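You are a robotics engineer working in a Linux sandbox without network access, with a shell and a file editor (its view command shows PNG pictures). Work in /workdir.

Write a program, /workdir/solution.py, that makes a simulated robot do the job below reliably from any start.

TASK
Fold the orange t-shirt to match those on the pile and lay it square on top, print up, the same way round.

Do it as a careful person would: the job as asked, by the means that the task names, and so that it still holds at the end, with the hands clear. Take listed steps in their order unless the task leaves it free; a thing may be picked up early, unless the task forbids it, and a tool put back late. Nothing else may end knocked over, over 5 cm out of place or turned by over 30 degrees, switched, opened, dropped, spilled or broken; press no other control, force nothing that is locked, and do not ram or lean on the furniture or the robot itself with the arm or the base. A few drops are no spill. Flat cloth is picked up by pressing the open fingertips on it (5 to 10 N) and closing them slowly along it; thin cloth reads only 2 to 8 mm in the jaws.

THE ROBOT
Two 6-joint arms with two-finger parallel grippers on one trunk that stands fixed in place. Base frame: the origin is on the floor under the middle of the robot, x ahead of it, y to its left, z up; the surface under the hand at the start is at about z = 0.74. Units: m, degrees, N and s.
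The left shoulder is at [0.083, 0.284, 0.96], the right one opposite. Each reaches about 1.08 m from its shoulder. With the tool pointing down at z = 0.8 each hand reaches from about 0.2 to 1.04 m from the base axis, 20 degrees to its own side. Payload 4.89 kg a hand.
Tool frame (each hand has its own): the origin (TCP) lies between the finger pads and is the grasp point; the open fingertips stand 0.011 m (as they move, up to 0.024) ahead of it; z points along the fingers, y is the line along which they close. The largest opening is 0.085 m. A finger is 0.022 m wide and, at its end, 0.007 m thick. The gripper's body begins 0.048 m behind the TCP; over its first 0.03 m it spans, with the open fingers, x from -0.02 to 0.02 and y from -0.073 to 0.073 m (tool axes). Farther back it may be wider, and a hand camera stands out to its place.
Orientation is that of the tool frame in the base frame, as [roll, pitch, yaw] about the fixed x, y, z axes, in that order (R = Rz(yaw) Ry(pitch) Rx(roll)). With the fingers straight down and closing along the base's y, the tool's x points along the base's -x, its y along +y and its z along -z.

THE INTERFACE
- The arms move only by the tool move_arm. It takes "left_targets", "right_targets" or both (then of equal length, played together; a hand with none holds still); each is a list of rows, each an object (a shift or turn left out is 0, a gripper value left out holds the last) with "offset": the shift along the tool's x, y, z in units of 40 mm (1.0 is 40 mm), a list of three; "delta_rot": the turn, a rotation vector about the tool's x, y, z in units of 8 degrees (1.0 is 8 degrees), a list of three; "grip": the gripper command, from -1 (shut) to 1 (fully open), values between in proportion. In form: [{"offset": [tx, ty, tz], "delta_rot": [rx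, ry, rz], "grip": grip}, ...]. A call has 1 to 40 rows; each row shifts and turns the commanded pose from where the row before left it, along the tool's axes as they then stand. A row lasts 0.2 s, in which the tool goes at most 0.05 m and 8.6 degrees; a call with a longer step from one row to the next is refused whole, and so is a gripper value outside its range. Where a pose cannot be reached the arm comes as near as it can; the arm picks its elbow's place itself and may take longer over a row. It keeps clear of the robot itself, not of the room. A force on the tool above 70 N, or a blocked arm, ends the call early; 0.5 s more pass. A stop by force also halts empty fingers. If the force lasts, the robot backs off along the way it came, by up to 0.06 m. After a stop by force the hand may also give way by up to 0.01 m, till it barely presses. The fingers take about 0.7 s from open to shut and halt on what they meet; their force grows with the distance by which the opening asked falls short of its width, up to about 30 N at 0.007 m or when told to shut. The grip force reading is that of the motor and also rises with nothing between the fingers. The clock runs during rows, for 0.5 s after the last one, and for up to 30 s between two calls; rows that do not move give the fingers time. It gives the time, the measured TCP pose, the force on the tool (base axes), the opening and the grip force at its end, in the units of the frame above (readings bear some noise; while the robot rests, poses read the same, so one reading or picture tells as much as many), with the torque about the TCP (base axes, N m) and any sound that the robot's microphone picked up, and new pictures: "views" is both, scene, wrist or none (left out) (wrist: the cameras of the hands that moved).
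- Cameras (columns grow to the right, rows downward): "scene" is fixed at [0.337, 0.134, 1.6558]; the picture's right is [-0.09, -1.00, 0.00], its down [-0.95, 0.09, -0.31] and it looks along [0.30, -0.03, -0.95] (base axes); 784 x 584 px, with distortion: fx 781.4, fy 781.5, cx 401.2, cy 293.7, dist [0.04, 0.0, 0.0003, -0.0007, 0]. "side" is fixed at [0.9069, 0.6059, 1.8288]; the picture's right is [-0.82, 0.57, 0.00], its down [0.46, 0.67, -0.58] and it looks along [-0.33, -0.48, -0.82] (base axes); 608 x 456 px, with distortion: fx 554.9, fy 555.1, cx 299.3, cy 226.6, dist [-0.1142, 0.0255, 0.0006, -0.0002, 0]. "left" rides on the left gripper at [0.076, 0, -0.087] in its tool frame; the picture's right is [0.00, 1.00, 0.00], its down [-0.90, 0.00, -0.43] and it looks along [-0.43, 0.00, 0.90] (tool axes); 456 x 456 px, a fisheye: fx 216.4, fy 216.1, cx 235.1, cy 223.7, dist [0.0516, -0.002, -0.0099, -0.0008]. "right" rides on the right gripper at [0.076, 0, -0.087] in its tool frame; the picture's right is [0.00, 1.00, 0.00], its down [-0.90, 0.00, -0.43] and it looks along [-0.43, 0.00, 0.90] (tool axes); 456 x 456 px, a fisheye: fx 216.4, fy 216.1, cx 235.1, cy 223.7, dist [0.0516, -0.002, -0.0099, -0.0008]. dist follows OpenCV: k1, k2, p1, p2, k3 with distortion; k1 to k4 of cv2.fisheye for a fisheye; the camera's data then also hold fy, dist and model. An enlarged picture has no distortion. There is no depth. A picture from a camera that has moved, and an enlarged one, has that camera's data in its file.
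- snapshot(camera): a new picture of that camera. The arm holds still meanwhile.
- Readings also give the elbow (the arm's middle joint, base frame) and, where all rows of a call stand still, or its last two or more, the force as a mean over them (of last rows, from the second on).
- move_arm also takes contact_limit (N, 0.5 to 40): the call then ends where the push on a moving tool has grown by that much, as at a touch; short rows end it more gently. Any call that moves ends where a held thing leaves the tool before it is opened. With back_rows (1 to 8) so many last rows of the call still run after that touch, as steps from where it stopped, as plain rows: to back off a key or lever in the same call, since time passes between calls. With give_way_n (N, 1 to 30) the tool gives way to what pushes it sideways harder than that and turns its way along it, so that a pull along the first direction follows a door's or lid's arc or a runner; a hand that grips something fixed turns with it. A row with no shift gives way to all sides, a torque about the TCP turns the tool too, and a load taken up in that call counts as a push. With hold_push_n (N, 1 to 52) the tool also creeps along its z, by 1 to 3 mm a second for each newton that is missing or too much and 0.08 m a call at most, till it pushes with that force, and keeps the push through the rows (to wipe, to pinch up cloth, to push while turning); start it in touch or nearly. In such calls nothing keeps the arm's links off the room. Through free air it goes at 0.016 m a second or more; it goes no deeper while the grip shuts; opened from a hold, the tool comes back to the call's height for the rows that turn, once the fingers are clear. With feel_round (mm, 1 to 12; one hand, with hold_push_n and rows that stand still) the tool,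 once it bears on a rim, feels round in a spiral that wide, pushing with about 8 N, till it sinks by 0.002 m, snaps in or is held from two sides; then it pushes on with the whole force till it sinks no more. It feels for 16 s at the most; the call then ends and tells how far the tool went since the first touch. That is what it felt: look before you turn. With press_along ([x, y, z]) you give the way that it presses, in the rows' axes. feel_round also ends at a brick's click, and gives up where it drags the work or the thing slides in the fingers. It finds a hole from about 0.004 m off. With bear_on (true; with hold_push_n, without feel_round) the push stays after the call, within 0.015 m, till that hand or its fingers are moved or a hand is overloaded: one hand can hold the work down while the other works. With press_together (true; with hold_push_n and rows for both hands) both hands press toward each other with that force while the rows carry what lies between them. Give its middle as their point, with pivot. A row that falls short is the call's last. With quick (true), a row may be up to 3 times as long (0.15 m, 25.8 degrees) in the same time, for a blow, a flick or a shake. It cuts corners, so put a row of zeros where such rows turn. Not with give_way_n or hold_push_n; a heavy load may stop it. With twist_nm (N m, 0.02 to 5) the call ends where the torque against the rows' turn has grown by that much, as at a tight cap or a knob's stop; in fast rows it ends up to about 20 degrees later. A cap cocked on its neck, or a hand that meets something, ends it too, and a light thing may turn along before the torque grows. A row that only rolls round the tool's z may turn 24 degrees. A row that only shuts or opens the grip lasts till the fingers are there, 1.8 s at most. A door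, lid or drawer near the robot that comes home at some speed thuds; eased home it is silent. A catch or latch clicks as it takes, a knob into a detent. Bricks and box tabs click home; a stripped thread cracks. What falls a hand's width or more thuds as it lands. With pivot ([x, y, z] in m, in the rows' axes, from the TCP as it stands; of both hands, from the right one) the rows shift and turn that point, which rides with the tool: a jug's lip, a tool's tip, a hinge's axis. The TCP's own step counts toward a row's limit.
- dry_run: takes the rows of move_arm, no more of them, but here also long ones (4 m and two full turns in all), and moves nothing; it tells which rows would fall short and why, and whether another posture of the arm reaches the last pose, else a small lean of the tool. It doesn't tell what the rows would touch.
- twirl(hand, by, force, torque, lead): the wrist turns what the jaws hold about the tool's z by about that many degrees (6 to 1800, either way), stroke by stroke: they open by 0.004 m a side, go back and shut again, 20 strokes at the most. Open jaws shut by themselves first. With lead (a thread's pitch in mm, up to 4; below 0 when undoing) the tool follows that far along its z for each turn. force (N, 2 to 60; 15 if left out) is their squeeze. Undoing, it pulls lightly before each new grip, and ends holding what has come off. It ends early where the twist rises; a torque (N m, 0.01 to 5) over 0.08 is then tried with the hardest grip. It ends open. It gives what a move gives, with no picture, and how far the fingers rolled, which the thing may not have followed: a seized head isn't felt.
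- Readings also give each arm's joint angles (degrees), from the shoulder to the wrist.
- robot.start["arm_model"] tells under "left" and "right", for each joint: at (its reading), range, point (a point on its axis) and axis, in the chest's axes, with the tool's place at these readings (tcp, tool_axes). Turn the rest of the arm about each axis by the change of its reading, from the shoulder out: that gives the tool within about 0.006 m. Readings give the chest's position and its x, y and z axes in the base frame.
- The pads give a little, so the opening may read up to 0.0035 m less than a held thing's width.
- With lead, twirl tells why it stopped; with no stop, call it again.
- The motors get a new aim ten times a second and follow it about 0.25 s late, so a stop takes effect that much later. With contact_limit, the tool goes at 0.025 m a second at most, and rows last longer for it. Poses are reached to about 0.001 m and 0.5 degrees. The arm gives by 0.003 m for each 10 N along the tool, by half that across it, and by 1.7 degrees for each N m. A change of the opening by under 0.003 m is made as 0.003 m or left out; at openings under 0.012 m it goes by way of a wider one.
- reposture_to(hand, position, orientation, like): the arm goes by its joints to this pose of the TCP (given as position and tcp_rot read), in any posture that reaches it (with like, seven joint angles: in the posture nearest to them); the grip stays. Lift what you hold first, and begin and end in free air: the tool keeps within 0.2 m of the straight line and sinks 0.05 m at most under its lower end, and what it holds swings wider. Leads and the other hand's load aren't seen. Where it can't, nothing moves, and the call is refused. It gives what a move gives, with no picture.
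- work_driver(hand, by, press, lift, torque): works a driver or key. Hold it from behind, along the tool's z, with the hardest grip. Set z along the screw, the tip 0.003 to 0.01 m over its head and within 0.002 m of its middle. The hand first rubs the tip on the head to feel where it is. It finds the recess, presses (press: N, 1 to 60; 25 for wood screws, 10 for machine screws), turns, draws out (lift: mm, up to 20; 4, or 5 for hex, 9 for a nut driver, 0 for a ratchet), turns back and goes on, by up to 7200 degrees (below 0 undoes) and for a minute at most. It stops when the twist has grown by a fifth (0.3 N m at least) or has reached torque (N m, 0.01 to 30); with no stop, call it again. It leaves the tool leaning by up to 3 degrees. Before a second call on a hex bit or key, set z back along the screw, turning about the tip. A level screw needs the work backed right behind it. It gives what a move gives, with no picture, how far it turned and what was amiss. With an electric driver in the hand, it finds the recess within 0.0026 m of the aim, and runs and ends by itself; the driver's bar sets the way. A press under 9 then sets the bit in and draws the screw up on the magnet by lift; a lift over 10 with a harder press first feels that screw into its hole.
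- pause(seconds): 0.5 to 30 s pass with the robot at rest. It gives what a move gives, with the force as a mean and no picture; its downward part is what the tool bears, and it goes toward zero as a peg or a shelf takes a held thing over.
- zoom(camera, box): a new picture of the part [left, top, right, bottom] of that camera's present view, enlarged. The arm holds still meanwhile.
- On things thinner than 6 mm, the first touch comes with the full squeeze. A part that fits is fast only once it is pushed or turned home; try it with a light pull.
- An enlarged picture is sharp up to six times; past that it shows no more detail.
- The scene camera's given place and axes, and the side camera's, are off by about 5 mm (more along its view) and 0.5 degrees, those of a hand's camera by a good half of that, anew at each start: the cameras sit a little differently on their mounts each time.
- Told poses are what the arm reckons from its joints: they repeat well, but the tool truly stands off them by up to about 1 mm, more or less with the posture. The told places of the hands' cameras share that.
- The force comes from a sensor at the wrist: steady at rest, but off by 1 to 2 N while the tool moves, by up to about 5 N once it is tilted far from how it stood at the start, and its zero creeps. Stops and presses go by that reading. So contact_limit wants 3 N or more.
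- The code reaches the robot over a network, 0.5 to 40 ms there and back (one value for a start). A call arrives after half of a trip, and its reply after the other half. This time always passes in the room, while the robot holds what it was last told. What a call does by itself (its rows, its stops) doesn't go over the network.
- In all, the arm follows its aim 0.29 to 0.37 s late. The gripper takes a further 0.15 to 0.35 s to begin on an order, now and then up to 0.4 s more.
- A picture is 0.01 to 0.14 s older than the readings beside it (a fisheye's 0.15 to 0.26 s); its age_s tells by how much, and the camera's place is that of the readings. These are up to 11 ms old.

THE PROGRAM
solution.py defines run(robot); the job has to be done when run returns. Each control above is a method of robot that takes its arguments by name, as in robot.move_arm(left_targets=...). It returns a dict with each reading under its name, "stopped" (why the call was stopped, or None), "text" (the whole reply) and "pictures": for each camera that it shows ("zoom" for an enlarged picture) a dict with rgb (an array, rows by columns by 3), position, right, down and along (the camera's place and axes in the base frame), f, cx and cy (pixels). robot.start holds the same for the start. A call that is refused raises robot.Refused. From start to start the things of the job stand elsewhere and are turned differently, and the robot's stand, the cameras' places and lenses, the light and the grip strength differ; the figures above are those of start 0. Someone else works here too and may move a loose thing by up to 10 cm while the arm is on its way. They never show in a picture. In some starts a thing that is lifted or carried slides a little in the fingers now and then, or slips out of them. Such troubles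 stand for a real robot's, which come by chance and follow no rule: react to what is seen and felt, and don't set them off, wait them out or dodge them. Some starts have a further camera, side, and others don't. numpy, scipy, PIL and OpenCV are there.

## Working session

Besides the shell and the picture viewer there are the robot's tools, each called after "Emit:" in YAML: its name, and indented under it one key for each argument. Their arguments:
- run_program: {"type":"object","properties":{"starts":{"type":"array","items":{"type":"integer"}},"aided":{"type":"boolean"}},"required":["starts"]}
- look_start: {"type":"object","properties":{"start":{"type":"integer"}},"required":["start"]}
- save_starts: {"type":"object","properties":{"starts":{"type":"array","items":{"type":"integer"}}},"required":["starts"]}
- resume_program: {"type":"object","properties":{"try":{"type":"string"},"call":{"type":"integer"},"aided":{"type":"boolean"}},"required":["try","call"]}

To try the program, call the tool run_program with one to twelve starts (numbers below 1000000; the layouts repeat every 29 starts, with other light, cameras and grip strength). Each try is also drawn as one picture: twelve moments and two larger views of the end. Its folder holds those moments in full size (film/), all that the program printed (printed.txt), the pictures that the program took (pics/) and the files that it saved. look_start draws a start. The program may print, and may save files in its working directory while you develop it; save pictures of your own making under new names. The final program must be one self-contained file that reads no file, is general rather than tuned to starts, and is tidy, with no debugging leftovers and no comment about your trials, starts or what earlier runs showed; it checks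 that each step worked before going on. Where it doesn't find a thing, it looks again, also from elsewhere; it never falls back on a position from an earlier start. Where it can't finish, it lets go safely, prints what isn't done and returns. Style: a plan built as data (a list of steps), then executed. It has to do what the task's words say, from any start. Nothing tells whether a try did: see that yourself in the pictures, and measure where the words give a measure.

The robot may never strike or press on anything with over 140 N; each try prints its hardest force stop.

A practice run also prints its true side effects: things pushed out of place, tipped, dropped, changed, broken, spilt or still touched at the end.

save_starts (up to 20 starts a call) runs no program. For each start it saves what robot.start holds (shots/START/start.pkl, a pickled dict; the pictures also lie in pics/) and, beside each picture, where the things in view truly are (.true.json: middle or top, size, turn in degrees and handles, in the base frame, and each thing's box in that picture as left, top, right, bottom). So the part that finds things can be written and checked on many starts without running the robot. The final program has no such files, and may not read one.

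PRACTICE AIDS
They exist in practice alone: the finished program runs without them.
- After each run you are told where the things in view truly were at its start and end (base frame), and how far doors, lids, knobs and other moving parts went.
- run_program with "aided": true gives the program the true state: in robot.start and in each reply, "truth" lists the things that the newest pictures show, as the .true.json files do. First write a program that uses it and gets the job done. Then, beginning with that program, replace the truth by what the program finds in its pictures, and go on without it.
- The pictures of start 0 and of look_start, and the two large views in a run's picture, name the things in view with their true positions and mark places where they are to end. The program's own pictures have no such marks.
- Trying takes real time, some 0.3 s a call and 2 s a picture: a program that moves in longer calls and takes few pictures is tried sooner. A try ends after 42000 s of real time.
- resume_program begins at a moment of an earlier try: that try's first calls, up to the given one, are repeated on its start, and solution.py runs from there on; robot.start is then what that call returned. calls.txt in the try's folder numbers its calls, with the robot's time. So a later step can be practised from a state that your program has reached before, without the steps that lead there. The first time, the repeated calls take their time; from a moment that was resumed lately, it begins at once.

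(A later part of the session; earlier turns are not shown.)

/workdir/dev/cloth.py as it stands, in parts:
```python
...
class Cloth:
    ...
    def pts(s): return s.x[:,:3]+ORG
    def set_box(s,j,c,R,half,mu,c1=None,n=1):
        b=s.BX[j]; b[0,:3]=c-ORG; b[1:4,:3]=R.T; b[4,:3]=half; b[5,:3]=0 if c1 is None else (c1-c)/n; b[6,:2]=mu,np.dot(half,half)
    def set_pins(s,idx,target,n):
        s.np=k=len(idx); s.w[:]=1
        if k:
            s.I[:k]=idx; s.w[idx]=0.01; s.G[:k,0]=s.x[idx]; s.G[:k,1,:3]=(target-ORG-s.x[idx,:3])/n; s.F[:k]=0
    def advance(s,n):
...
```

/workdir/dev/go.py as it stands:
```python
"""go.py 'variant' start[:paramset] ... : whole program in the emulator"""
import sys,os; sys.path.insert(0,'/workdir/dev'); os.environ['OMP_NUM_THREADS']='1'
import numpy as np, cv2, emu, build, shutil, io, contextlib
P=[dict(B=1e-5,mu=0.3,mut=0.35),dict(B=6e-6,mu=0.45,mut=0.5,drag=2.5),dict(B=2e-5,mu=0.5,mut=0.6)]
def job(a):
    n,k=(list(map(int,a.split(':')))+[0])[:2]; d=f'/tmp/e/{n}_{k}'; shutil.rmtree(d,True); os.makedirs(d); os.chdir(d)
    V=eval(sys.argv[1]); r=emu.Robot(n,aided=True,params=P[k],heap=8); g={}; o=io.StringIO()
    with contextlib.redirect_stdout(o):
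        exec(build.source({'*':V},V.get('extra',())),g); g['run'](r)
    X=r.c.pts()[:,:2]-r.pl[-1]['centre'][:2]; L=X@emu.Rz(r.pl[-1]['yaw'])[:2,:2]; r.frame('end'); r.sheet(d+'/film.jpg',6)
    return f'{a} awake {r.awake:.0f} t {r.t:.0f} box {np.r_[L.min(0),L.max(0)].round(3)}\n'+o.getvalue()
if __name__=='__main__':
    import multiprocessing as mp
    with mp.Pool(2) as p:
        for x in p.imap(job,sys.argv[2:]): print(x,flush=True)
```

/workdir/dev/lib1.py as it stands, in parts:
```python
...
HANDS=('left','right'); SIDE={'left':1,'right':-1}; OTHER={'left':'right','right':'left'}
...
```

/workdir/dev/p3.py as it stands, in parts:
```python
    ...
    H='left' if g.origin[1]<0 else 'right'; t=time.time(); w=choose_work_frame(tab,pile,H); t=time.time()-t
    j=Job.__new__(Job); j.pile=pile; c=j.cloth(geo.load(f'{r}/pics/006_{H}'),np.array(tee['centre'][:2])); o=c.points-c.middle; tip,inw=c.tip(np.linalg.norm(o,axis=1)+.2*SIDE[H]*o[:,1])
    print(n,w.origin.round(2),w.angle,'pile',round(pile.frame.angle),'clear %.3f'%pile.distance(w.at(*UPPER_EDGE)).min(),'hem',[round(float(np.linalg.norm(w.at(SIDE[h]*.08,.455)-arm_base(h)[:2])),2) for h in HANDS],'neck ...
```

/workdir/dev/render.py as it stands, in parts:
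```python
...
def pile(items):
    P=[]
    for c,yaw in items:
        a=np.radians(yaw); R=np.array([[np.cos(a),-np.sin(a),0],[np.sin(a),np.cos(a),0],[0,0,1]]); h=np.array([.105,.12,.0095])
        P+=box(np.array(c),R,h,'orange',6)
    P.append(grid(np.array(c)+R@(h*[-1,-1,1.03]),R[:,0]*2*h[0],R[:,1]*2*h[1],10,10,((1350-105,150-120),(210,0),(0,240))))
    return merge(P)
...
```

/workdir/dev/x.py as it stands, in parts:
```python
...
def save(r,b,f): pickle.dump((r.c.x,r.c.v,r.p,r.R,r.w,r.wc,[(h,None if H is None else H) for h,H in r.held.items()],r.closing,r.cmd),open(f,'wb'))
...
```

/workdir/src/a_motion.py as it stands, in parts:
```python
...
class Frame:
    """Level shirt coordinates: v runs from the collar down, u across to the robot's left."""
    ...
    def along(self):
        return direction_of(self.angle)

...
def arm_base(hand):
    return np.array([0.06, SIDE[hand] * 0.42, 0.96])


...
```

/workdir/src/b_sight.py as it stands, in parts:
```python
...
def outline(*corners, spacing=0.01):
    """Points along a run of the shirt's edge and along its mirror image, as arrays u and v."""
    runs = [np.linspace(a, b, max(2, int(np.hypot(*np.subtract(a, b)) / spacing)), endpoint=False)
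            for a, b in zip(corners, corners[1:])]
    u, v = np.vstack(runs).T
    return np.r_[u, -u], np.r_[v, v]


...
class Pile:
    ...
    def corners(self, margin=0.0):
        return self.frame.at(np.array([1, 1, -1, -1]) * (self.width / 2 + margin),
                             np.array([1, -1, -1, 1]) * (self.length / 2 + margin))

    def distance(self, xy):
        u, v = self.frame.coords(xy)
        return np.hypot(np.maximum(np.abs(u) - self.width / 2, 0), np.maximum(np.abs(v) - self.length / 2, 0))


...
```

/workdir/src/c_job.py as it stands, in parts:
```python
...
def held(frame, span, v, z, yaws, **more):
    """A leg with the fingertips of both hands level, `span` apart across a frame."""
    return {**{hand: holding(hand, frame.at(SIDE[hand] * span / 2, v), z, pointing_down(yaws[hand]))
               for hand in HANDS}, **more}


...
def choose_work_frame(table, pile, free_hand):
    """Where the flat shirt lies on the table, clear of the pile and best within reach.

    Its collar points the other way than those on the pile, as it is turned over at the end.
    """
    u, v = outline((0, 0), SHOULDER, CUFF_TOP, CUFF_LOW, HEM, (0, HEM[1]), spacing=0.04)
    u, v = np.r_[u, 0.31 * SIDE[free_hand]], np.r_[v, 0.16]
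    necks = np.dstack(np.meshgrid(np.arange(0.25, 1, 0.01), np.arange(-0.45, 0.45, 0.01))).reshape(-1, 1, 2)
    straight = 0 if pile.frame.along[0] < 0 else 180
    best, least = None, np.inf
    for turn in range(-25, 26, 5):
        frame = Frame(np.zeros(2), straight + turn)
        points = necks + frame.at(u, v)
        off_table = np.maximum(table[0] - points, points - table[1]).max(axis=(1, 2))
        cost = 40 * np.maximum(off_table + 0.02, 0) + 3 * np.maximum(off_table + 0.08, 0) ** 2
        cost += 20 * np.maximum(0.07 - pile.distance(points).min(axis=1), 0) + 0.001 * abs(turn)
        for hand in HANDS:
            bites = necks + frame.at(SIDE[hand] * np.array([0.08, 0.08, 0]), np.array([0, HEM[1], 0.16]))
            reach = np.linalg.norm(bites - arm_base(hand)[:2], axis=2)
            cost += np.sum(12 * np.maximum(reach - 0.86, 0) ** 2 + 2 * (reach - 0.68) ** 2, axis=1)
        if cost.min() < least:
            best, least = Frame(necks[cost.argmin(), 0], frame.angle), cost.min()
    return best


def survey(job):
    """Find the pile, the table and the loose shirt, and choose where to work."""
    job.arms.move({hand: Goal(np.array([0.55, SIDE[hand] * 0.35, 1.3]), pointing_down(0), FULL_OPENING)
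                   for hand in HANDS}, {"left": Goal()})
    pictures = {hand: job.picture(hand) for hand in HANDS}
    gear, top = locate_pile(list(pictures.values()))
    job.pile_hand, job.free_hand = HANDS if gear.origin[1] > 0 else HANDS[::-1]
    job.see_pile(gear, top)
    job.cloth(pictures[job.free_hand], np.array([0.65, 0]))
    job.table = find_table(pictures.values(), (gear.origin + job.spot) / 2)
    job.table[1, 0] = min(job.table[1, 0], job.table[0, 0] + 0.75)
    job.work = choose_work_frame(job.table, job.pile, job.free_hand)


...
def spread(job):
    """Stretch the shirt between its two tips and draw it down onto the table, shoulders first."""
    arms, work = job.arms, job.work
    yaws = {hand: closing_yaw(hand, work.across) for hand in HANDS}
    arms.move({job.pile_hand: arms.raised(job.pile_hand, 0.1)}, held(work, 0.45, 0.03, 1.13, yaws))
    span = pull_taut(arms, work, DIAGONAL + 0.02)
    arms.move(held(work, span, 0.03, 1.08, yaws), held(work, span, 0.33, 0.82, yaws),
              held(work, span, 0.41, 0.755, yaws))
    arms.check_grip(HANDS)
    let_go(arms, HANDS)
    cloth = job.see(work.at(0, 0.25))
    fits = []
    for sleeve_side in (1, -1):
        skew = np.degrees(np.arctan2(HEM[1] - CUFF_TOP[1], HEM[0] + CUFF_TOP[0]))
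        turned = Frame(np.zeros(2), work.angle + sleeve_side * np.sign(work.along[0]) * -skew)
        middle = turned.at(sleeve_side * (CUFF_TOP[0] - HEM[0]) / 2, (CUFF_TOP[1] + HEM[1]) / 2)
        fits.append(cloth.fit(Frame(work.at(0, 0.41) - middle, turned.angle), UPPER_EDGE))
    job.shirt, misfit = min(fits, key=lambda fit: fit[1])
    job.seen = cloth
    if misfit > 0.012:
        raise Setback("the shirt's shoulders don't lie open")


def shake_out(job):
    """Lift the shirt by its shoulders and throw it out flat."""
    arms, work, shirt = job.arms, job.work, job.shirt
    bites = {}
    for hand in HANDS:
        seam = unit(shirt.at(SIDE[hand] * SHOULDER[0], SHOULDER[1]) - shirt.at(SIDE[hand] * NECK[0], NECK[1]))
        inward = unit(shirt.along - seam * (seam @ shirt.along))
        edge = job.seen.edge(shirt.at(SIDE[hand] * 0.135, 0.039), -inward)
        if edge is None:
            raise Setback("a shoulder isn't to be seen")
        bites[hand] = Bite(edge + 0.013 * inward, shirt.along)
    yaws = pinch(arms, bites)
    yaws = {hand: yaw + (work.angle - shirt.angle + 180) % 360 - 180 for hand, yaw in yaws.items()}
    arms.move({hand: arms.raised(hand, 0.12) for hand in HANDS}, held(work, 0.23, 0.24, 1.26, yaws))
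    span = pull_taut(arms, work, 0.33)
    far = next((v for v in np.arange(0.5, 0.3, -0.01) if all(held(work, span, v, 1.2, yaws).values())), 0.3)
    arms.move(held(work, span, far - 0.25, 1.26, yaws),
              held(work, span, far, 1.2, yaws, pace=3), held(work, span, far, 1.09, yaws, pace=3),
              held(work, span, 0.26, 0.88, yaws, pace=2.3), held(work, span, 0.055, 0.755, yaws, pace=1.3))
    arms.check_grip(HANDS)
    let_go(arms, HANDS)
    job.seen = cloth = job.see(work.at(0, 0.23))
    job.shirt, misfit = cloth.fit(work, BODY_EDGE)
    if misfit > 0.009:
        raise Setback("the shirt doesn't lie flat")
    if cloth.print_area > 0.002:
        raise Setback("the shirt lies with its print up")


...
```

```bash
cd /workdir; cut -c1-220 /tmp/e/26_0/log.txt | grep -v "^#.*snapshot"; python3 -c "
import cv2,numpy as np
cv2.imwrite('view/a.jpg',np.vstack([cv2.imread('/tmp/e/26_0/film.jpg'),cv2.imread('/tmp/e/6_0/film.jpg')]))"
```

```text
variant {'setbacks': 0}
== survey
#1 [0] t=1.9 n=7 L [0.55, 0.35, 1.3] F[0.0, 0.0, 0.0] w85.0/0 R [0.55, -0.35, 1.3] F[0.0, 0.0, 0.0] w85.0/0 
     tee [[0.557, -0.027, 0.741], [0.681, 0.104, 0.752], [0.566, 0.214, 0.741], [0.5, 0.272, 0.741]] [0.529, 0.025, 0.743] 0.796
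     tee [[0.557, -0.027, 0.741], [0.681, 0.104, 0.752], [0.566, 0.214, 0.741], [0.5, 0.272, 0.741]] [0.529, 0.025, 0.743] 0.796
#4 [1] t=3.2 n=4 L [0.45, 0.52, 1.15] F[0.0, 0.0, 0.0] w85.0/0 R [0.658, -0.26, 1.073] F[0.0, 0.0, 0.0] w85.0/0 
     tee [[0.557, -0.027, 0.741], [0.681, 0.104, 0.752], [0.566, 0.214, 0.741], [0.5, 0.272, 0.741]] [0.529, 0.025, 0.743] 0.796
     area 0.0503 print 0.0000 [0.55, 0.113]
     work [0.43, 0.28] -25 table [[0.294, -0.594], [1.042, 0.798]] pile [0.594, -0.257] 205 [0.217, 0.248, 0.802]
== take_tip
#6 [2] t=4.9 n=6 L [0.626, 0.113, 1.103] F[0.0, 0.0, 0.0] w85.0/0 R [0.45, -0.52, 1.15] F[0.0, 0.0, 0.0] w85.0/0 
     tee [[0.557, -0.027, 0.741], [0.681, 0.104, 0.752], [0.566, 0.214, 0.741], [0.5, 0.272, 0.741]] [0.529, 0.025, 0.743] 0.796
     area 0.0509 print 0.0000 [0.549, 0.114]
     bites {'left': ([0.565, 0.264], -91)}
#8 [2] t=6.0 n=3 L [0.565, 0.264, 0.873] F[0.0, 0.0, 0.0] w35.0/0 
#9 [3] t=7.8 n=5 L [0.565, 0.264, 0.763] F[-0.0, -0.0, -0.0] w13.0/0 
#10 [4] t=8.7 n=2 L [0.565, 0.264, 0.765] F[-0.0, -0.0, -0.0] w3.6/20 
== take_opposite_tip
#11 [10] t=11.0 n=9 L [0.54, 0.186, 1.128] F[-0.0, -0.0, -0.0] w3.6/20 
#12 [13] t=13.3 n=9 L [0.496, 0.052, 1.414] F[0.0, 0.0, -0.0] w3.6/20 
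#13 [19] t=17.0 n=16 L [0.706, 0.493, 0.944] F[0.0, -0.0, -0.0] w3.6/20 
#14 [20] t=19.1 n=8 R [0.588, 0.076, 1.013] F[0.0, 0.0, 0.0] w85.0/0 
     tee [[0.698, 0.133, 0.741], [0.685, 0.431, 0.741], [0.736, 0.496, 0.905], [0.554, 0.31, 0.742]] [0.598, 0.43, 0.741] 0.945
     area 0.0494 print 0.0000 [0.659, 0.341]
     bites {'right': ([0.706, 0.149], 72)}
#16 [21] t=20.2 n=3 R [0.706, 0.149, 0.873] F[0.0, 0.0, 0.0] w35.0/0 
#17 [23] t=22.0 n=5 R [0.706, 0.149, 0.763] F[0.0, 0.0, 0.0] w13.0/0 
#18 [23] t=22.9 n=2 R [0.706, 0.149, 0.765] F[0.0, 0.0, -0.0] w4.4/20 
== spread
#19 [28] t=26.0 n=13 L [0.552, 0.471, 1.154] F[-0.0, -0.0, -0.0] w3.6/20 R [0.362, 0.063, 1.154] F[0.0, 0.0, -0.0] w4.4/20 
#20 [30] t=28.9 n=2 L [0.575, 0.52, 1.154] F[-2.0, -3.0, -0.0] w3.6/20 R [0.339, 0.014, 1.154] F[2.0, 3.0, -0.0] w4.4/20 stopped: the force on the tool changed by as much as was asked
#21 [35] t=32.2 n=14 L [0.918, 0.356, 0.779] F[-1.0, -3.0, -0.0] w3.6/20 R [0.685, -0.143, 0.779] F[1.0, 3.0, -0.0] w4.4/20 
#22 [38] t=33.7 n=3 L [0.918, 0.356, 0.869] F[-0.0, -0.0, -0.0] w35.0/0 R [0.685, -0.143, 0.869] F[0.0, 0.0, -0.0] w35.0/0 
#23 [38] t=35.6 n=7 L [0.733, 0.174, 1.173] F[-0.0, -0.0, -0.0] w85.0/0 R [0.45, -0.52, 1.15] F[0.0, 0.0, -0.0] w85.0/0 
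     tee [[0.881, -0.067, 0.76], [0.678, 0.179, 0.741], [0.908, 0.474, 0.743], [0.561, 0.107, 0.741]] [0.647, 0.349, 0.741] 0.771
     area 0.1170 print 0.0054 [0.76, 0.224]
     fit [0.626, 0.349] -63 -> [0.639, 0.357] -40.9 misfit 0.0041
     fit [0.503, 0.086] 13 -> [0.572, 0.209] -8.9 misfit 0.0097
== shake_out
     bites {'left': ([0.763, 0.421], -41), 'right': ([0.595, 0.226], -41)}
#25 [38] t=37.9 n=9 L [0.763, 0.421, 0.873] F[-0.0, -0.0, -0.0] w35.0/0 R [0.595, 0.226, 0.873] F[0.0, 0.0, -0.0] w35.0/0 
#26 [39] t=39.8 n=5 L [0.763, 0.421, 0.763] F[-0.0, -0.0, 0.0] w13.0/0 R [0.595, 0.226, 0.763] F[0.0, 0.0, 0.0] w13.0/0 
#27 [40] t=40.7 n=2 L [0.763, 0.421, 0.765] F[-0.0, -0.0, 0.0] w3.6/20 R [0.595, 0.226, 0.765] F[0.0, 0.0, 0.0] w3.2/20 
#28 [45] t=43.5 n=12 L [0.696, 0.283, 1.284] F[-0.0, -0.0, -0.0] w3.6/20 R [0.596, 0.072, 1.284] F[0.0, 0.0, -0.0] w3.2/20 
#29 [48] t=45.9 n=2 L [0.714, 0.322, 1.284] F[-1.0, -3.0, -0.0] w3.6/20 R [0.578, 0.033, 1.284] F[1.0, 3.0, -0.0] w3.2/20 stopped: the force on the tool changed by as much as was asked
#30 [54] t=48.6 n=11 L [0.545, 0.396, 0.779] F[-1.0, -2.0, -0.0] w3.6/20 R [0.414, 0.117, 0.779] F[1.0, 2.0, -0.0] w3.2/20 
#31 [56] t=50.2 n=3 L [0.545, 0.396, 0.869] F[-0.0, -0.0, -0.0] w35.0/0 R [0.415, 0.117, 0.869] F[0.0, 0.0, -0.0] w35.0/0 
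#32 [56] t=52.5 n=9 L [0.714, 0.183, 1.173] F[-0.0, -0.0, -0.0] w85.0/0 R [0.45, -0.52, 1.15] F[0.0, 0.0, -0.0] w85.0/0 
     tee [[0.757, -0.04, 0.741], [0.905, 0.241, 0.741], [0.633, 0.478, 0.741], [0.41, -0.005, 0.743]] [0.421, 0.281, 0.741] 0.759
     area 0.1662 print 0.0054 [0.621, 0.19]
     fit [0.43, 0.28] -25 -> [0.41, 0.287] -24.8 misfit 0.0018
SETBACK shake_out the shirt lies with its print up None
#34 [56] t=54.2 n=6 L [0.45, 0.52, 1.15] F[-0.0, -0.0, -0.0] w85.0/0 R [0.45, -0.52, 1.15] F[0.0, 0.0, -0.0] w85.0/0 
```

View /workdir/view/a.jpg

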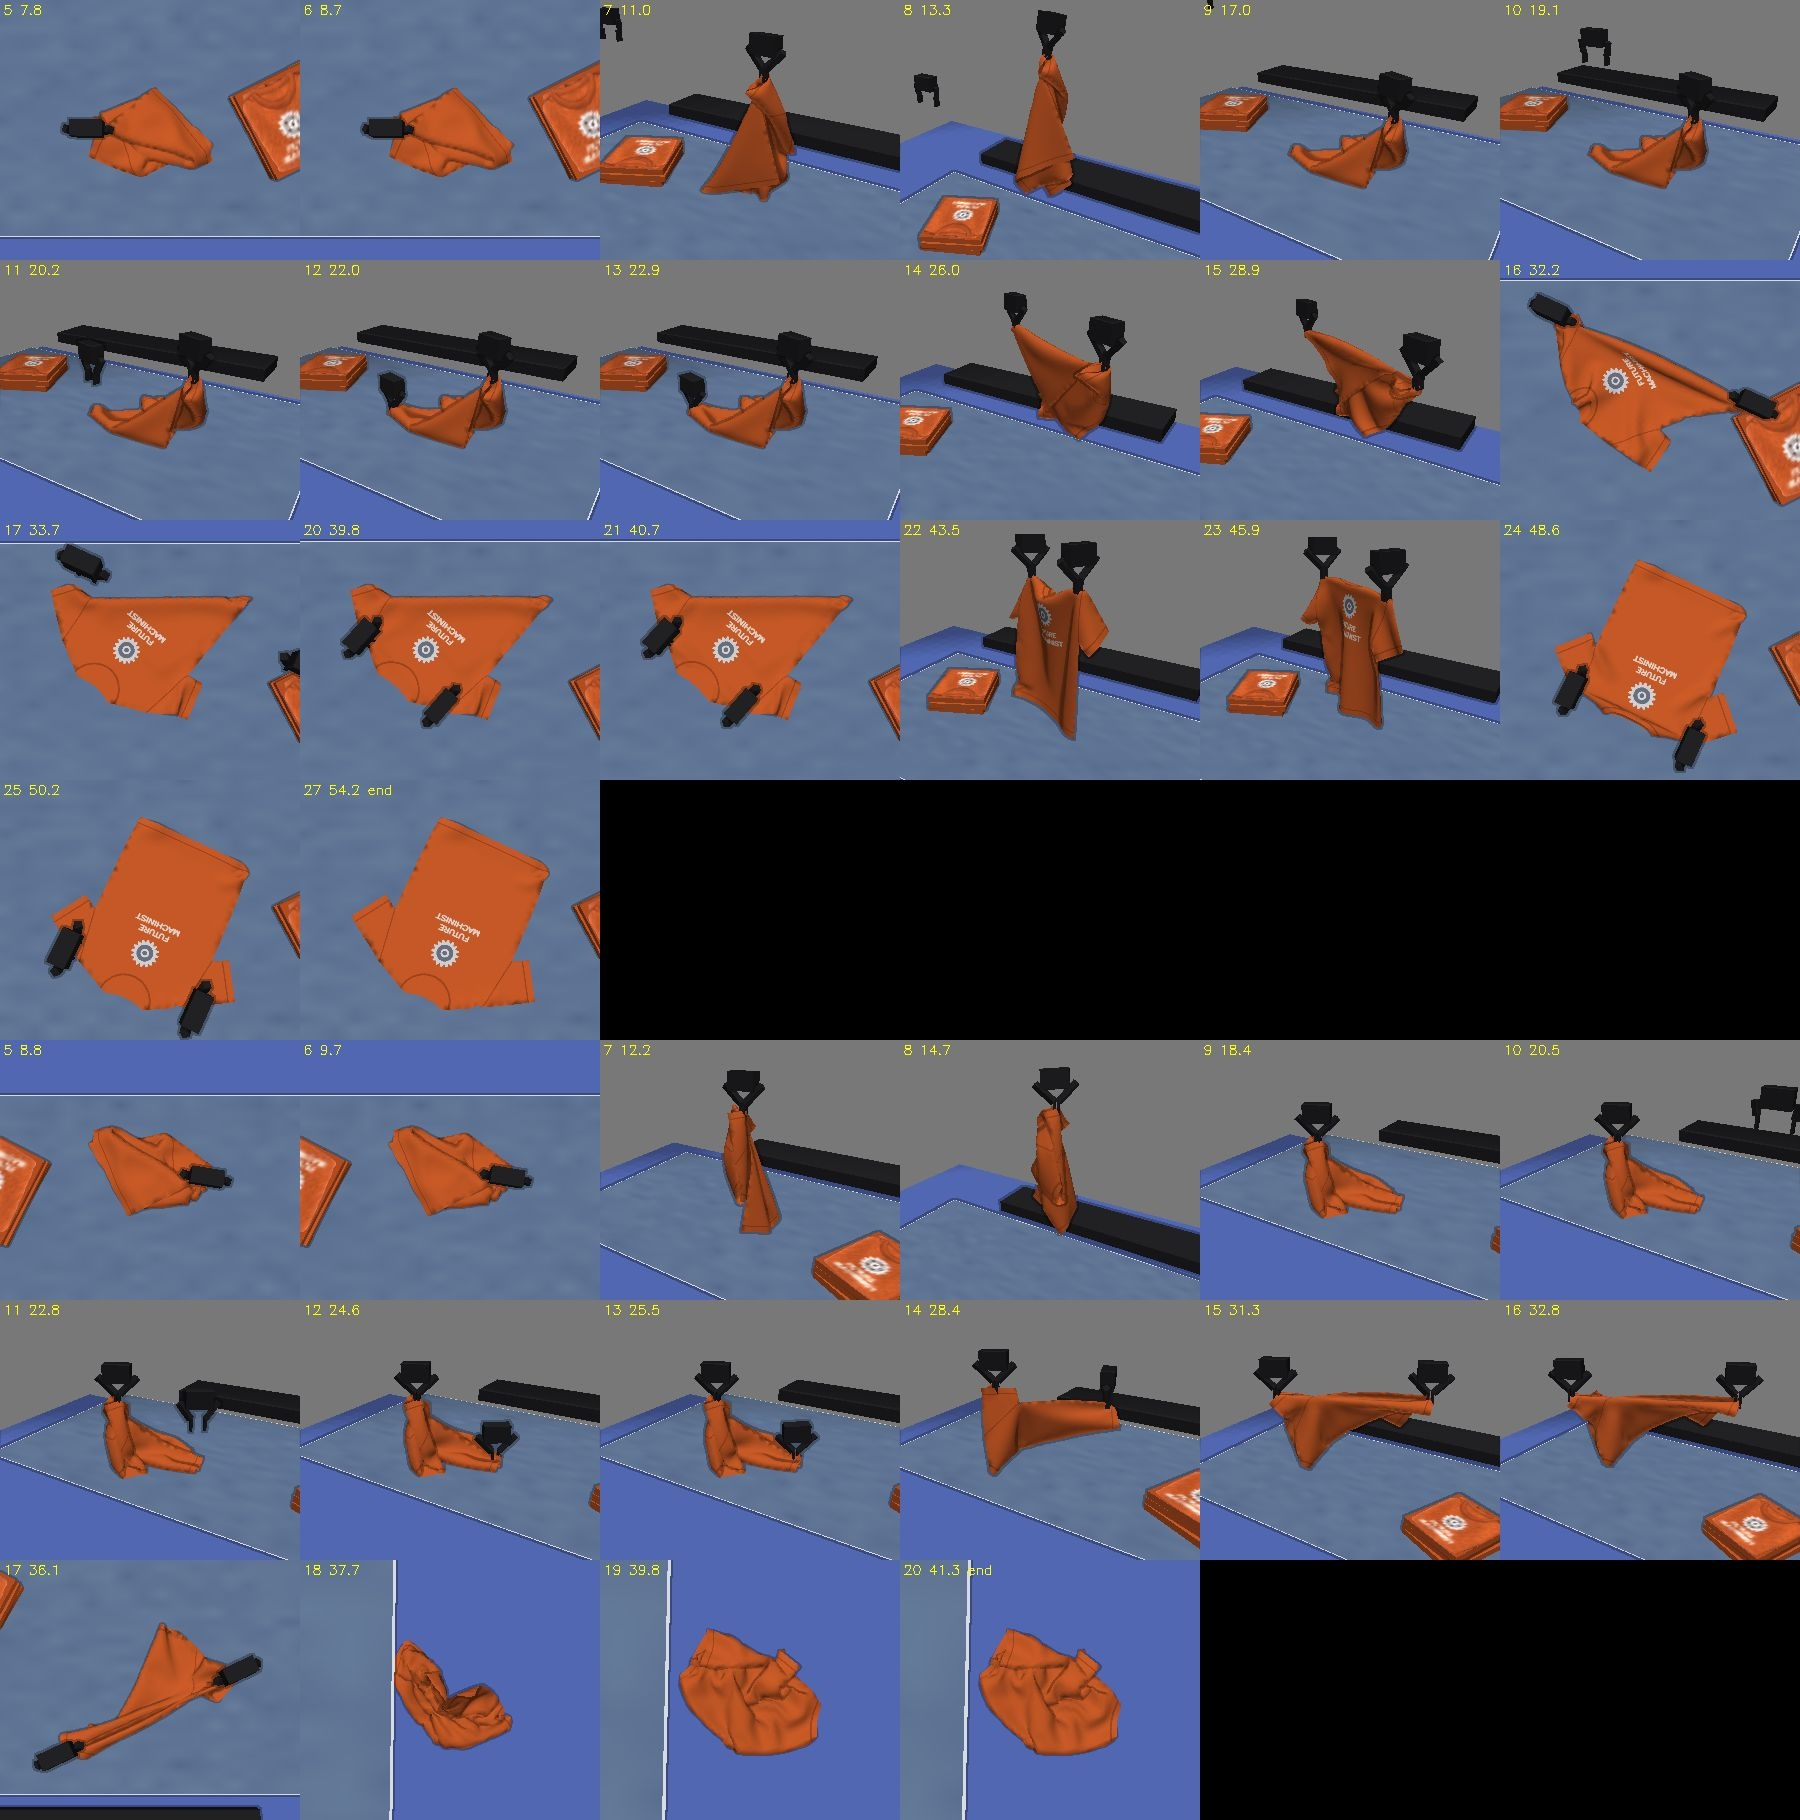

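```bash
cd /workdir; cat > /tmp/mk.py <<'EOF'
import sys; sys.path.insert(0,'/workdir/dev')
from emu import *
c=Cloth(B=1e-5,mu=.3,mut=.35); c.set_box(0,np.array([.6,0,.641]),np.eye(3),np.array([.9,.9,.1]),.5); c.nb=1
idx=np.flatnonzero(np.hypot(*(c.uv-c.uv[c.corners[3]]).T)<.016); P0=c.pts()[idx]; m=P0.mean(0); to=np.array([.6,0,m[2]])
for i in range(480):
    t=i*DT; z=np.interp(t,[0,1.5,2.3,3.9,4.8],[0,.62,.62,.16,.005]); w=min(1,t/1.5); y=np.interp(t,[3.4,4.8],[0,.17])
    c.set_pins(idx,P0+(to-m)*w+[.02*np.sin(5*t)*(t>2.3),y,z],20); c.advance(20)
c.set_pins([],None,20)
for i in range(100): c.advance(20)
X=c.pts().astype(float); X[:,:2]-=(X[:,:2].min(0)+X[:,:2].max(0))/2; np.save('/workdir/dev/heaps/20.npy',X); print(np.ptp(X,axis=0),X[c.corners].round(3))
EOF
python3 /tmp/mk.py; sed -i 's/heap=8/heap=20/' dev/go.py
python3 - <<'EOF'
s=open('/workdir/src/c_job.py').read()
s=s.replace('''    u, v = outline((0, 0), SHOULDER, CUFF_TOP, CUFF_LOW, HEM, (0, HEM[1]), spacing=0.04)
''','''    u, v = outline((0, 0), SHOULDER, CUFF_TOP, (0.26, 0.42), HEM, (0, HEM[1]), spacing=0.04)
''')
s=s.replace("held(work, span, 0.41, 0.755, yaws))","held(work, span - 0.015, 0.41, 0.755, yaws))")
s=s.replace("held(work, span, 0.055, 0.755, yaws, pace=1.3))","held(work, span - 0.01, 0.055, 0.755, yaws, pace=1.3))")
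s=s.replace("range(-25, 26, 5)","range(-20, 21, 5)")
open('/workdir/src/c_job.py','w').write(s)
EOF
sed -i "s#geo.load(f'{r}/pics/006_{H}')#geo.load(f'{r}/pics/001_{H}')#" dev/p3.py; python3 dev/p3.py; time python3 dev/go.py "dict(setbacks=0)" 26 6; cp /tmp/e/26_0/film.jpg view/a.jpg
```

```text
[0.26716857 0.33819246 0.05737611] [[ 0.03   0.026  0.762]
 [-0.007 -0.144  0.741]
 [-0.078 -0.001  0.741]
 [-0.115  0.155  0.753]]
0 [0.43 0.27] -20 pile 153 clear 0.164 hem [0.86, 0.9] neck [0.4, 0.7] tip err [-14.   1.] 0.2
1 [ 0.79 -0.03] 200 pile 29 clear 0.069 hem [0.6, 0.37] neck [0.8, 0.82] tip err [1. 1.] 0.3
2 [0.53 0.12] -15 pile 174 clear 0.245 hem [0.99, 0.95] neck [0.54, 0.64] tip err [-11.   1.] 0.2
3 [0.48 0.21] -20 pile 168 clear 0.130 hem [0.92, 0.91] neck [0.47, 0.68] tip err [-9. -7.] 0.2
4 [0.41 0.25] -20 pile 192 clear 0.178 hem [0.84, 0.87] neck [0.39, 0.68] tip err [-19.  -5.] 0.2
5 [0.39 0.32] -20 pile 196 clear 0.242 hem [0.81, 0.89] neck [0.36, 0.73] tip err [-8.  3.] 0.2
6 [ 0.77 -0.11] 200 pile 334 clear 0.072 hem [0.66, 0.32] neck [0.82, 0.77] tip err [0. 5.] 0.3
7 [0.57 0.15] -20 pile 153 clear 0.169 hem [1.03, 0.97] neck [0.57, 0.69] tip err [-18.  -8.] 0.2
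8 [0.48 0.26] -20 pile 159 clear 0.168 hem [0.91, 0.94] neck [0.46, 0.72] tip err [-13.  -0.] 0.2
9 [0.39 0.31] -20 pile 204 clear 0.258 hem [0.81, 0.88] neck [0.36, 0.72] tip err [-12.  -1.] 0.3
10 [0.52 0.16] -15 pile 189 clear 0.191 hem [0.97, 0.96] neck [0.51, 0.67] tip err [-17.   9.] 0.3
11 [ 0.5  -0.28] 20 pile 180 clear 0.035 hem [0.96, 0.92] neck [0.75, 0.47] tip err [-18.   3.] 0.3
13 [0.8  0.03] 200 pile 356 clear 0.070 hem [0.55, 0.4] neck [0.78, 0.85] tip err [ 4. -5.] 0.3
14 [0.52 0.19] -20 pile 196 clear 0.239 hem [0.97, 0.94] neck [0.51, 0.69] tip err [-16.  -6.] 0.2
15 [0.53 0.21] -20 pile 165 clear 0.146 hem [0.97, 0.96] neck [0.52, 0.71] tip err [-14.  -0.] 0.3
16 [ 0.39 -0.31] 20 pile 169 clear 0.012 hem [0.88, 0.81] neck [0.72, 0.36] tip err [-18.  -7.] 0.3
18 [0.47 0.13] -15 pile 158 clear 0.110 hem [0.93, 0.9] neck [0.48, 0.61] tip err [-16.  -8.] 0.2
19 [ 0.77 -0.09] 200 pile 353 clear 0.071 hem [0.64, 0.33] neck [0.81, 0.78] tip err [ 3. -3.] 0.2
21 [ 0.77 -0.06] 200 pile 14 clear 0.068 hem [0.62, 0.34] neck [0.79, 0.79] tip err [ 3. -3.] 0.2
22 [0.79 0.03] 200 pile 23 clear 0.072 hem [0.54, 0.4] neck [0.77, 0.85] tip err [ 7. -3.] 0.2
23 [0.79 0.02] 200 pile 348 clear 0.071 hem [0.55, 0.39] neck [0.77, 0.84] tip err [ 9. -5.] 0.2
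25 [0.53 0.12] -15 pile 170 clear 0.134 hem [0.99, 0.95] neck [0.54, 0.64] tip err [-18.  -4.] 0.2
26 [ 0.34 -0.3 ] 20 pile 205 clear 0.019 hem [0.84, 0.76] neck [0.69, 0.31] tip err [-16.  -5.] 0.3
27 [0.39 0.16] -20 pile 170 clear 0.099 hem [0.86, 0.81] neck [0.4, 0.59] tip err [-10.  -3.] 0.2
26 awake 27 t 38 box [-0.277 -0.146  0.229  0.323]
Couldn't shake it out: a shoulder isn't to be seen.
Not done: shake it out, fold the sides in, fold the hem up, take the folded shirt, lay it on the pile, check the pile.

6 awake 55 t 87 box [-0.555 -0.356 -0.213 -0.022]
Couldn't take the folded shirt: the folded shirt isn't the size of those on the pile.
Not done: take the folded shirt, lay it on the pile, check the pile.

real	1m35.806s
user	2m23.364s
sys	0m0.340s
```

```bash
cd /workdir; python3 - <<'EOF'
s=open('/workdir/src/c_job.py').read()
i=s.index('    u, v = outline((0, 0), SHOULDER'); j=s.index('def survey')
s=s[:i]+'''    rows = ((0, 0.1), (0.12, 0.27), (0.27, 0.27), (0.42, 0.27), (HEM[1], HEM[0]))
    u, v = np.array([(u, v) for v, half in rows for u in np.linspace(-half, half, 5)]
                    + [(0.31 * SIDE[free_hand], 0.16)]).T
    necks = np.dstack(np.meshgrid(np.arange(0.25, 1, 0.01), np.arange(-0.45, 0.45, 0.01))).reshape(-1, 1, 2)
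    straight = 0 if pile.frame.along[0] < 0 else 180
    best, least = None, np.inf
    for turn in range(-20, 21, 5):
        frame = Frame(np.zeros(2), straight + turn)
        points = necks + frame.at(u, v)
        off_table = np.maximum(table[0] - points, points - table[1]).max(axis=(1, 2))
        cost = 40 * np.maximum(off_table + 0.025, 0) + 10 * np.maximum(off_table + 0.08, 0) ** 2
        cost += 20 * np.maximum(0.08 - pile.distance(points).min(axis=1), 0) + 0.002 * abs(turn)
        for hand in HANDS:
            bites = necks + frame.at(SIDE[hand] * np.array([0.08, 0.08, 0]), np.array([0, HEM[1], 0.16]))
            reach = np.linalg.norm(bites - arm_base(hand)[:2], axis=2)
            cost += np.sum(12 * np.maximum(reach - 0.86, 0) ** 2 + 0.5 * (reach - 0.65) ** 2, axis=1)
        if cost.min() < least:
            best, least = Frame(necks[cost.argmin(), 0], frame.angle), cost.min()
    return best


'''+s[j:]
open('/workdir/src/c_job.py','w').write(s)
EOF
python3 dev/p3.py | cut -c1-80; grep -v "^#.*snapshot\|tee" /tmp/e/6_0/log.txt | cut -c1-200 | tail -42; cp /tmp/e/6_0/film.jpg view/a.jpg
```

```text
0 [0.46 0.28] -20 pile 153 clear 0.166 hem [0.88, 0.93] neck [0.43, 0.73] tip er
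1 [ 0.77 -0.13] 180 pile 29 clear 0.087 hem [0.53, 0.33] neck [0.85, 0.74] tip e
2 [0.53 0.  ] 0 pile 174 clear 0.130 hem [0.99, 0.99] neck [0.58, 0.58] tip err 
3 [0.51 0.23] -20 pile 168 clear 0.143 hem [0.94, 0.95] neck [0.49, 0.71] tip er
4 [0.42 0.24] -20 pile 192 clear 0.166 hem [0.86, 0.87] neck [0.4, 0.67] tip err
5 [0.41 0.23] -10 pile 196 clear 0.150 hem [0.83, 0.93] neck [0.38, 0.66] tip er
6 [ 0.74 -0.21] 180 pile 334 clear 0.086 hem [0.59, 0.26] neck [0.87, 0.69] tip 
7 [0.57 0.06] 0 pile 153 clear 0.085 hem [1.0, 1.04] neck [0.58, 0.65] tip err [
8 [0.51 0.27] -20 pile 159 clear 0.169 hem [0.93, 0.97] neck [0.48, 0.75] tip er
9 [0.42 0.34] -20 pile 204 clear 0.273 hem [0.83, 0.93] neck [0.39, 0.76] tip er
10 [0.52 0.07] 0 pile 189 clear 0.107 hem [0.95, 1.0] neck [0.53, 0.62] tip err 
11 [0.48 0.22] 0 pile 180 clear 0.090 hem [0.88, 1.04] neck [0.44, 0.7] tip err 
13 [ 0.76 -0.05] 180 pile 356 clear 0.089 hem [0.46, 0.38] neck [0.8, 0.76] tip 
14 [0.52 0.07] 0 pile 196 clear 0.127 hem [0.95, 1.0] neck [0.53, 0.62] tip err 
15 [0.56 0.22] -20 pile 165 clear 0.149 hem [1.0, 0.99] neck [0.54, 0.74] tip er
16 [0.41 0.32] -15 pile 169 clear 0.127 hem [0.82, 0.94] neck [0.37, 0.74] tip e
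18 [0.48 0.1 ] 0 pile 158 clear 0.086 hem [0.91, 0.98] neck [0.48, 0.61] tip err
19 [ 0.76 -0.17] 180 pile 353 clear 0.084 hem [0.57, 0.3] neck [0.87, 0.72] tip 
21 [ 0.78 -0.16] 180 pile 14 clear 0.089 hem [0.57, 0.32] neck [0.88, 0.74] tip 
22 [ 0.74 -0.07] 180 pile 23 clear 0.086 hem [0.47, 0.35] neck [0.79, 0.73] tip 
23 [ 0.74 -0.06] 180 pile 348 clear 0.085 hem [0.46, 0.36] neck [0.79, 0.74] tip
25 [0.54 0.08] -5 pile 170 clear 0.090 hem [0.99, 1.0] neck [0.55, 0.63] tip err
26 [0.36 0.26] -10 pile 205 clear 0.169 hem [0.78, 0.9] neck [0.32, 0.67] tip er
27 [0.32 0.12] 0 pile 170 clear 0.089 hem [0.75, 0.85] neck [0.34, 0.53] tip err
#22 [43] t=37.0 n=14 L [0.304, -0.01, 0.779] F[1.0, -2.0, -0.0] w4.8/20 R [0.486, -0.51, 0.779] F[-1.0, 2.0, -0.0] w5.6/20 
#23 [45] t=38.6 n=3 L [0.304, -0.01, 0.869] F[0.0, -0.0, -0.0] w35.0/0 R [0.486, -0.51, 0.869] F[-0.0, 0.0, -0.0] w35.0/0 
#24 [45] t=40.7 n=8 L [0.45, 0.52, 1.15] F[0.0, -0.0, -0.0] w85.0/0 R [0.621, -0.206, 1.173] F[-0.0, 0.0, -0.0] w85.0/0 
     area 0.1277 print 0.0000 [0.468, -0.203]
     fit [0.591, -0.035] 238 -> [0.56, -0.109] 214.2 misfit 0.0089
     fit [0.69, -0.307] 162 -> [0.615, -0.319] 147.2 misfit 0.0012
== shake_out
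     bites {'left': ([0.641, -0.183], 147), 'right': ([0.501, -0.399], 147)}
#26 [46] t=43.0 n=9 L [0.641, -0.182, 0.873] F[0.0, -0.0, -0.0] w35.0/0 R [0.501, -0.399, 0.873] F[-0.0, 0.0, -0.0] w35.0/0 
#27 [47] t=44.8 n=5 L [0.641, -0.182, 0.763] F[-0.0, -0.0, 0.0] w13.0/0 R [0.501, -0.399, 0.763] F[0.0, 0.0, 0.0] w13.0/0 
#28 [47] t=45.7 n=2 L [0.641, -0.182, 0.765] F[-0.0, -0.0, 0.0] w3.2/20 R [0.501, -0.399, 0.765] F[0.0, 0.0, 0.0] w2.4/20 
#29 [53] t=48.6 n=12 L [0.515, -0.094, 1.284] F[0.0, -0.0, -0.0] w3.2/20 R [0.594, -0.31, 1.284] F[-0.0, 0.0, -0.0] w2.4/20 
#30 [58] t=51.0 n=2 L [0.5, -0.053, 1.284] F[1.0, -3.0, -0.0] w3.2/20 R [0.609, -0.352, 1.284] F[-1.0, 3.0, -0.0] w2.4/20 stopped: the force on the tool changed by as much as was asked
#31 [66] t=53.7 n=11 L [0.677, 0.002, 0.779] F[1.0, -2.0, -0.0] w3.2/20 R [0.78, -0.28, 0.779] F[-1.0, 2.0, -0.0] w2.4/20 
#32 [68] t=55.3 n=3 L [0.677, 0.002, 0.869] F[0.0, -0.0, 0.0] w35.0/0 R [0.78, -0.28, 0.869] F[-0.0, 0.0, 0.0] w35.0/0 
#33 [68] t=57.4 n=8 L [0.45, 0.52, 1.15] F[0.0, -0.0, 0.0] w85.0/0 R [0.64, -0.199, 1.173] F[-0.0, 0.0, 0.0] w85.0/0 
     area 0.1606 print 0.0000 [0.587, -0.229]
     fit [0.78, -0.12] 200 -> [0.813, -0.197] 186.9 misfit 0.0053
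== fold_sides
     bites {'left': ([0.617, 0.01], 97), 'right': ([0.67, -0.432], 97)}
#35 [68] t=59.3 n=7 L [0.617, 0.01, 0.873] F[0.0, -0.0, 0.0] w35.0/0 R [0.67, -0.432, 0.873] F[-0.0, 0.0, 0.0] w35.0/0 
#36 [69] t=61.1 n=5 L [0.617, 0.01, 0.763] F[0.0, -0.0, 0.0] w13.0/0 R [0.67, -0.432, 0.763] F[-0.0, 0.0, 0.0] w13.0/0 
#37 [69] t=62.0 n=2 L [0.617, 0.01, 0.765] F[0.0, -0.0, 0.0] w4.0/20 R [0.67, -0.432, 0.765] F[-0.0, 0.0, 0.0] w3.2/20 
#38 [73] t=64.1 n=8 L [0.642, -0.197, 0.778] F[-0.0, 0.0, 0.0] w4.0/20 
#39 [76] t=66.2 n=6 L [0.614, 0.041, 0.918] F[-0.0, 0.0, 0.0] w35.0/0 
#40 [79] t=68.3 n=8 R [0.649, -0.251, 0.778] F[-0.0, -0.0, 0.0] w3.2/20 
#41 [80] t=70.5 n=6 R [0.677, -0.49, 0.918] F[-0.0, -0.0, 0.0] w35.0/0 
#42 [80] t=72.4 n=7 L [0.45, 0.52, 1.15] F[-0.0, 0.0, 0.0] w85.0/0 R [0.661, -0.225, 1.173] F[-0.0, -0.0, 0.0] w85.0/0 
     area 0.1025 print 0.0000 [0.574, -0.225]
== fold_hem
     bites {'left': ([0.356, -0.169], -176), 'right': ([0.372, -0.329], -176)}
#44 [81] t=74.5 n=8 L [0.356, -0.169, 0.875] F[-0.0, 0.0, 0.0] w40.0/0 R [0.372, -0.329, 0.875] F[-0.0, -0.0, 0.0] w40.0/0 
#45 [81] t=76.3 n=5 L [0.356, -0.169, 0.765] F[-0.0, 0.0, 0.0] w17.0/0 R [0.372, -0.329, 0.765] F[-0.0, -0.0, 0.0] w17.0/0 
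#46 [82] t=77.2 n=2 L [0.356, -0.169, 0.767] F[0.0, -0.0, -0.0] w2.8/20 R [0.372, -0.329, 0.767] F[-0.0, 0.0, 0.0] w5.6/20 
#47 [90] t=80.5 n=14 L [0.76, -0.138, 0.786] F[0.0, -0.0, -0.0] w2.8/20 R [0.772, -0.299, 0.786] F[-0.0, 0.0, 0.0] w5.6/20 
#48 [94] t=82.1 n=3 L [0.76, -0.138, 0.876] F[0.0, -0.0, -0.0] w35.0/0 R [0.772, -0.299, 0.876] F[-0.0, 0.0, 0.0] w35.0/0 
== take_bundle
#49 [94] t=84.0 n=7 L [0.768, 0.233, 1.073] F[0.0, -0.0, -0.0] w85.0/0 R [0.45, -0.52, 1.15] F[-0.0, 0.0, 0.0] w85.0/0 
#51 [94] t=85.7 n=6 L [0.45, 0.52, 1.15] F[0.0, -0.0, -0.0] w85.0/0 R [0.771, -0.216, 1.053] F[-0.0, 0.0, 0.0] w85.0/0 
     area 0.0710 print 0.0000 [0.695, -0.194]
SETBACK take_bundle the folded shirt isn't the size of those on the pile None
#53 [94] t=87.4 n=6 L [0.45, 0.52, 1.15] F[0.0, -0.0, -0.0] w85.0/0 R [0.45, -0.52, 1.15] F[-0.0, 0.0, 0.0] w85.0/0 
```

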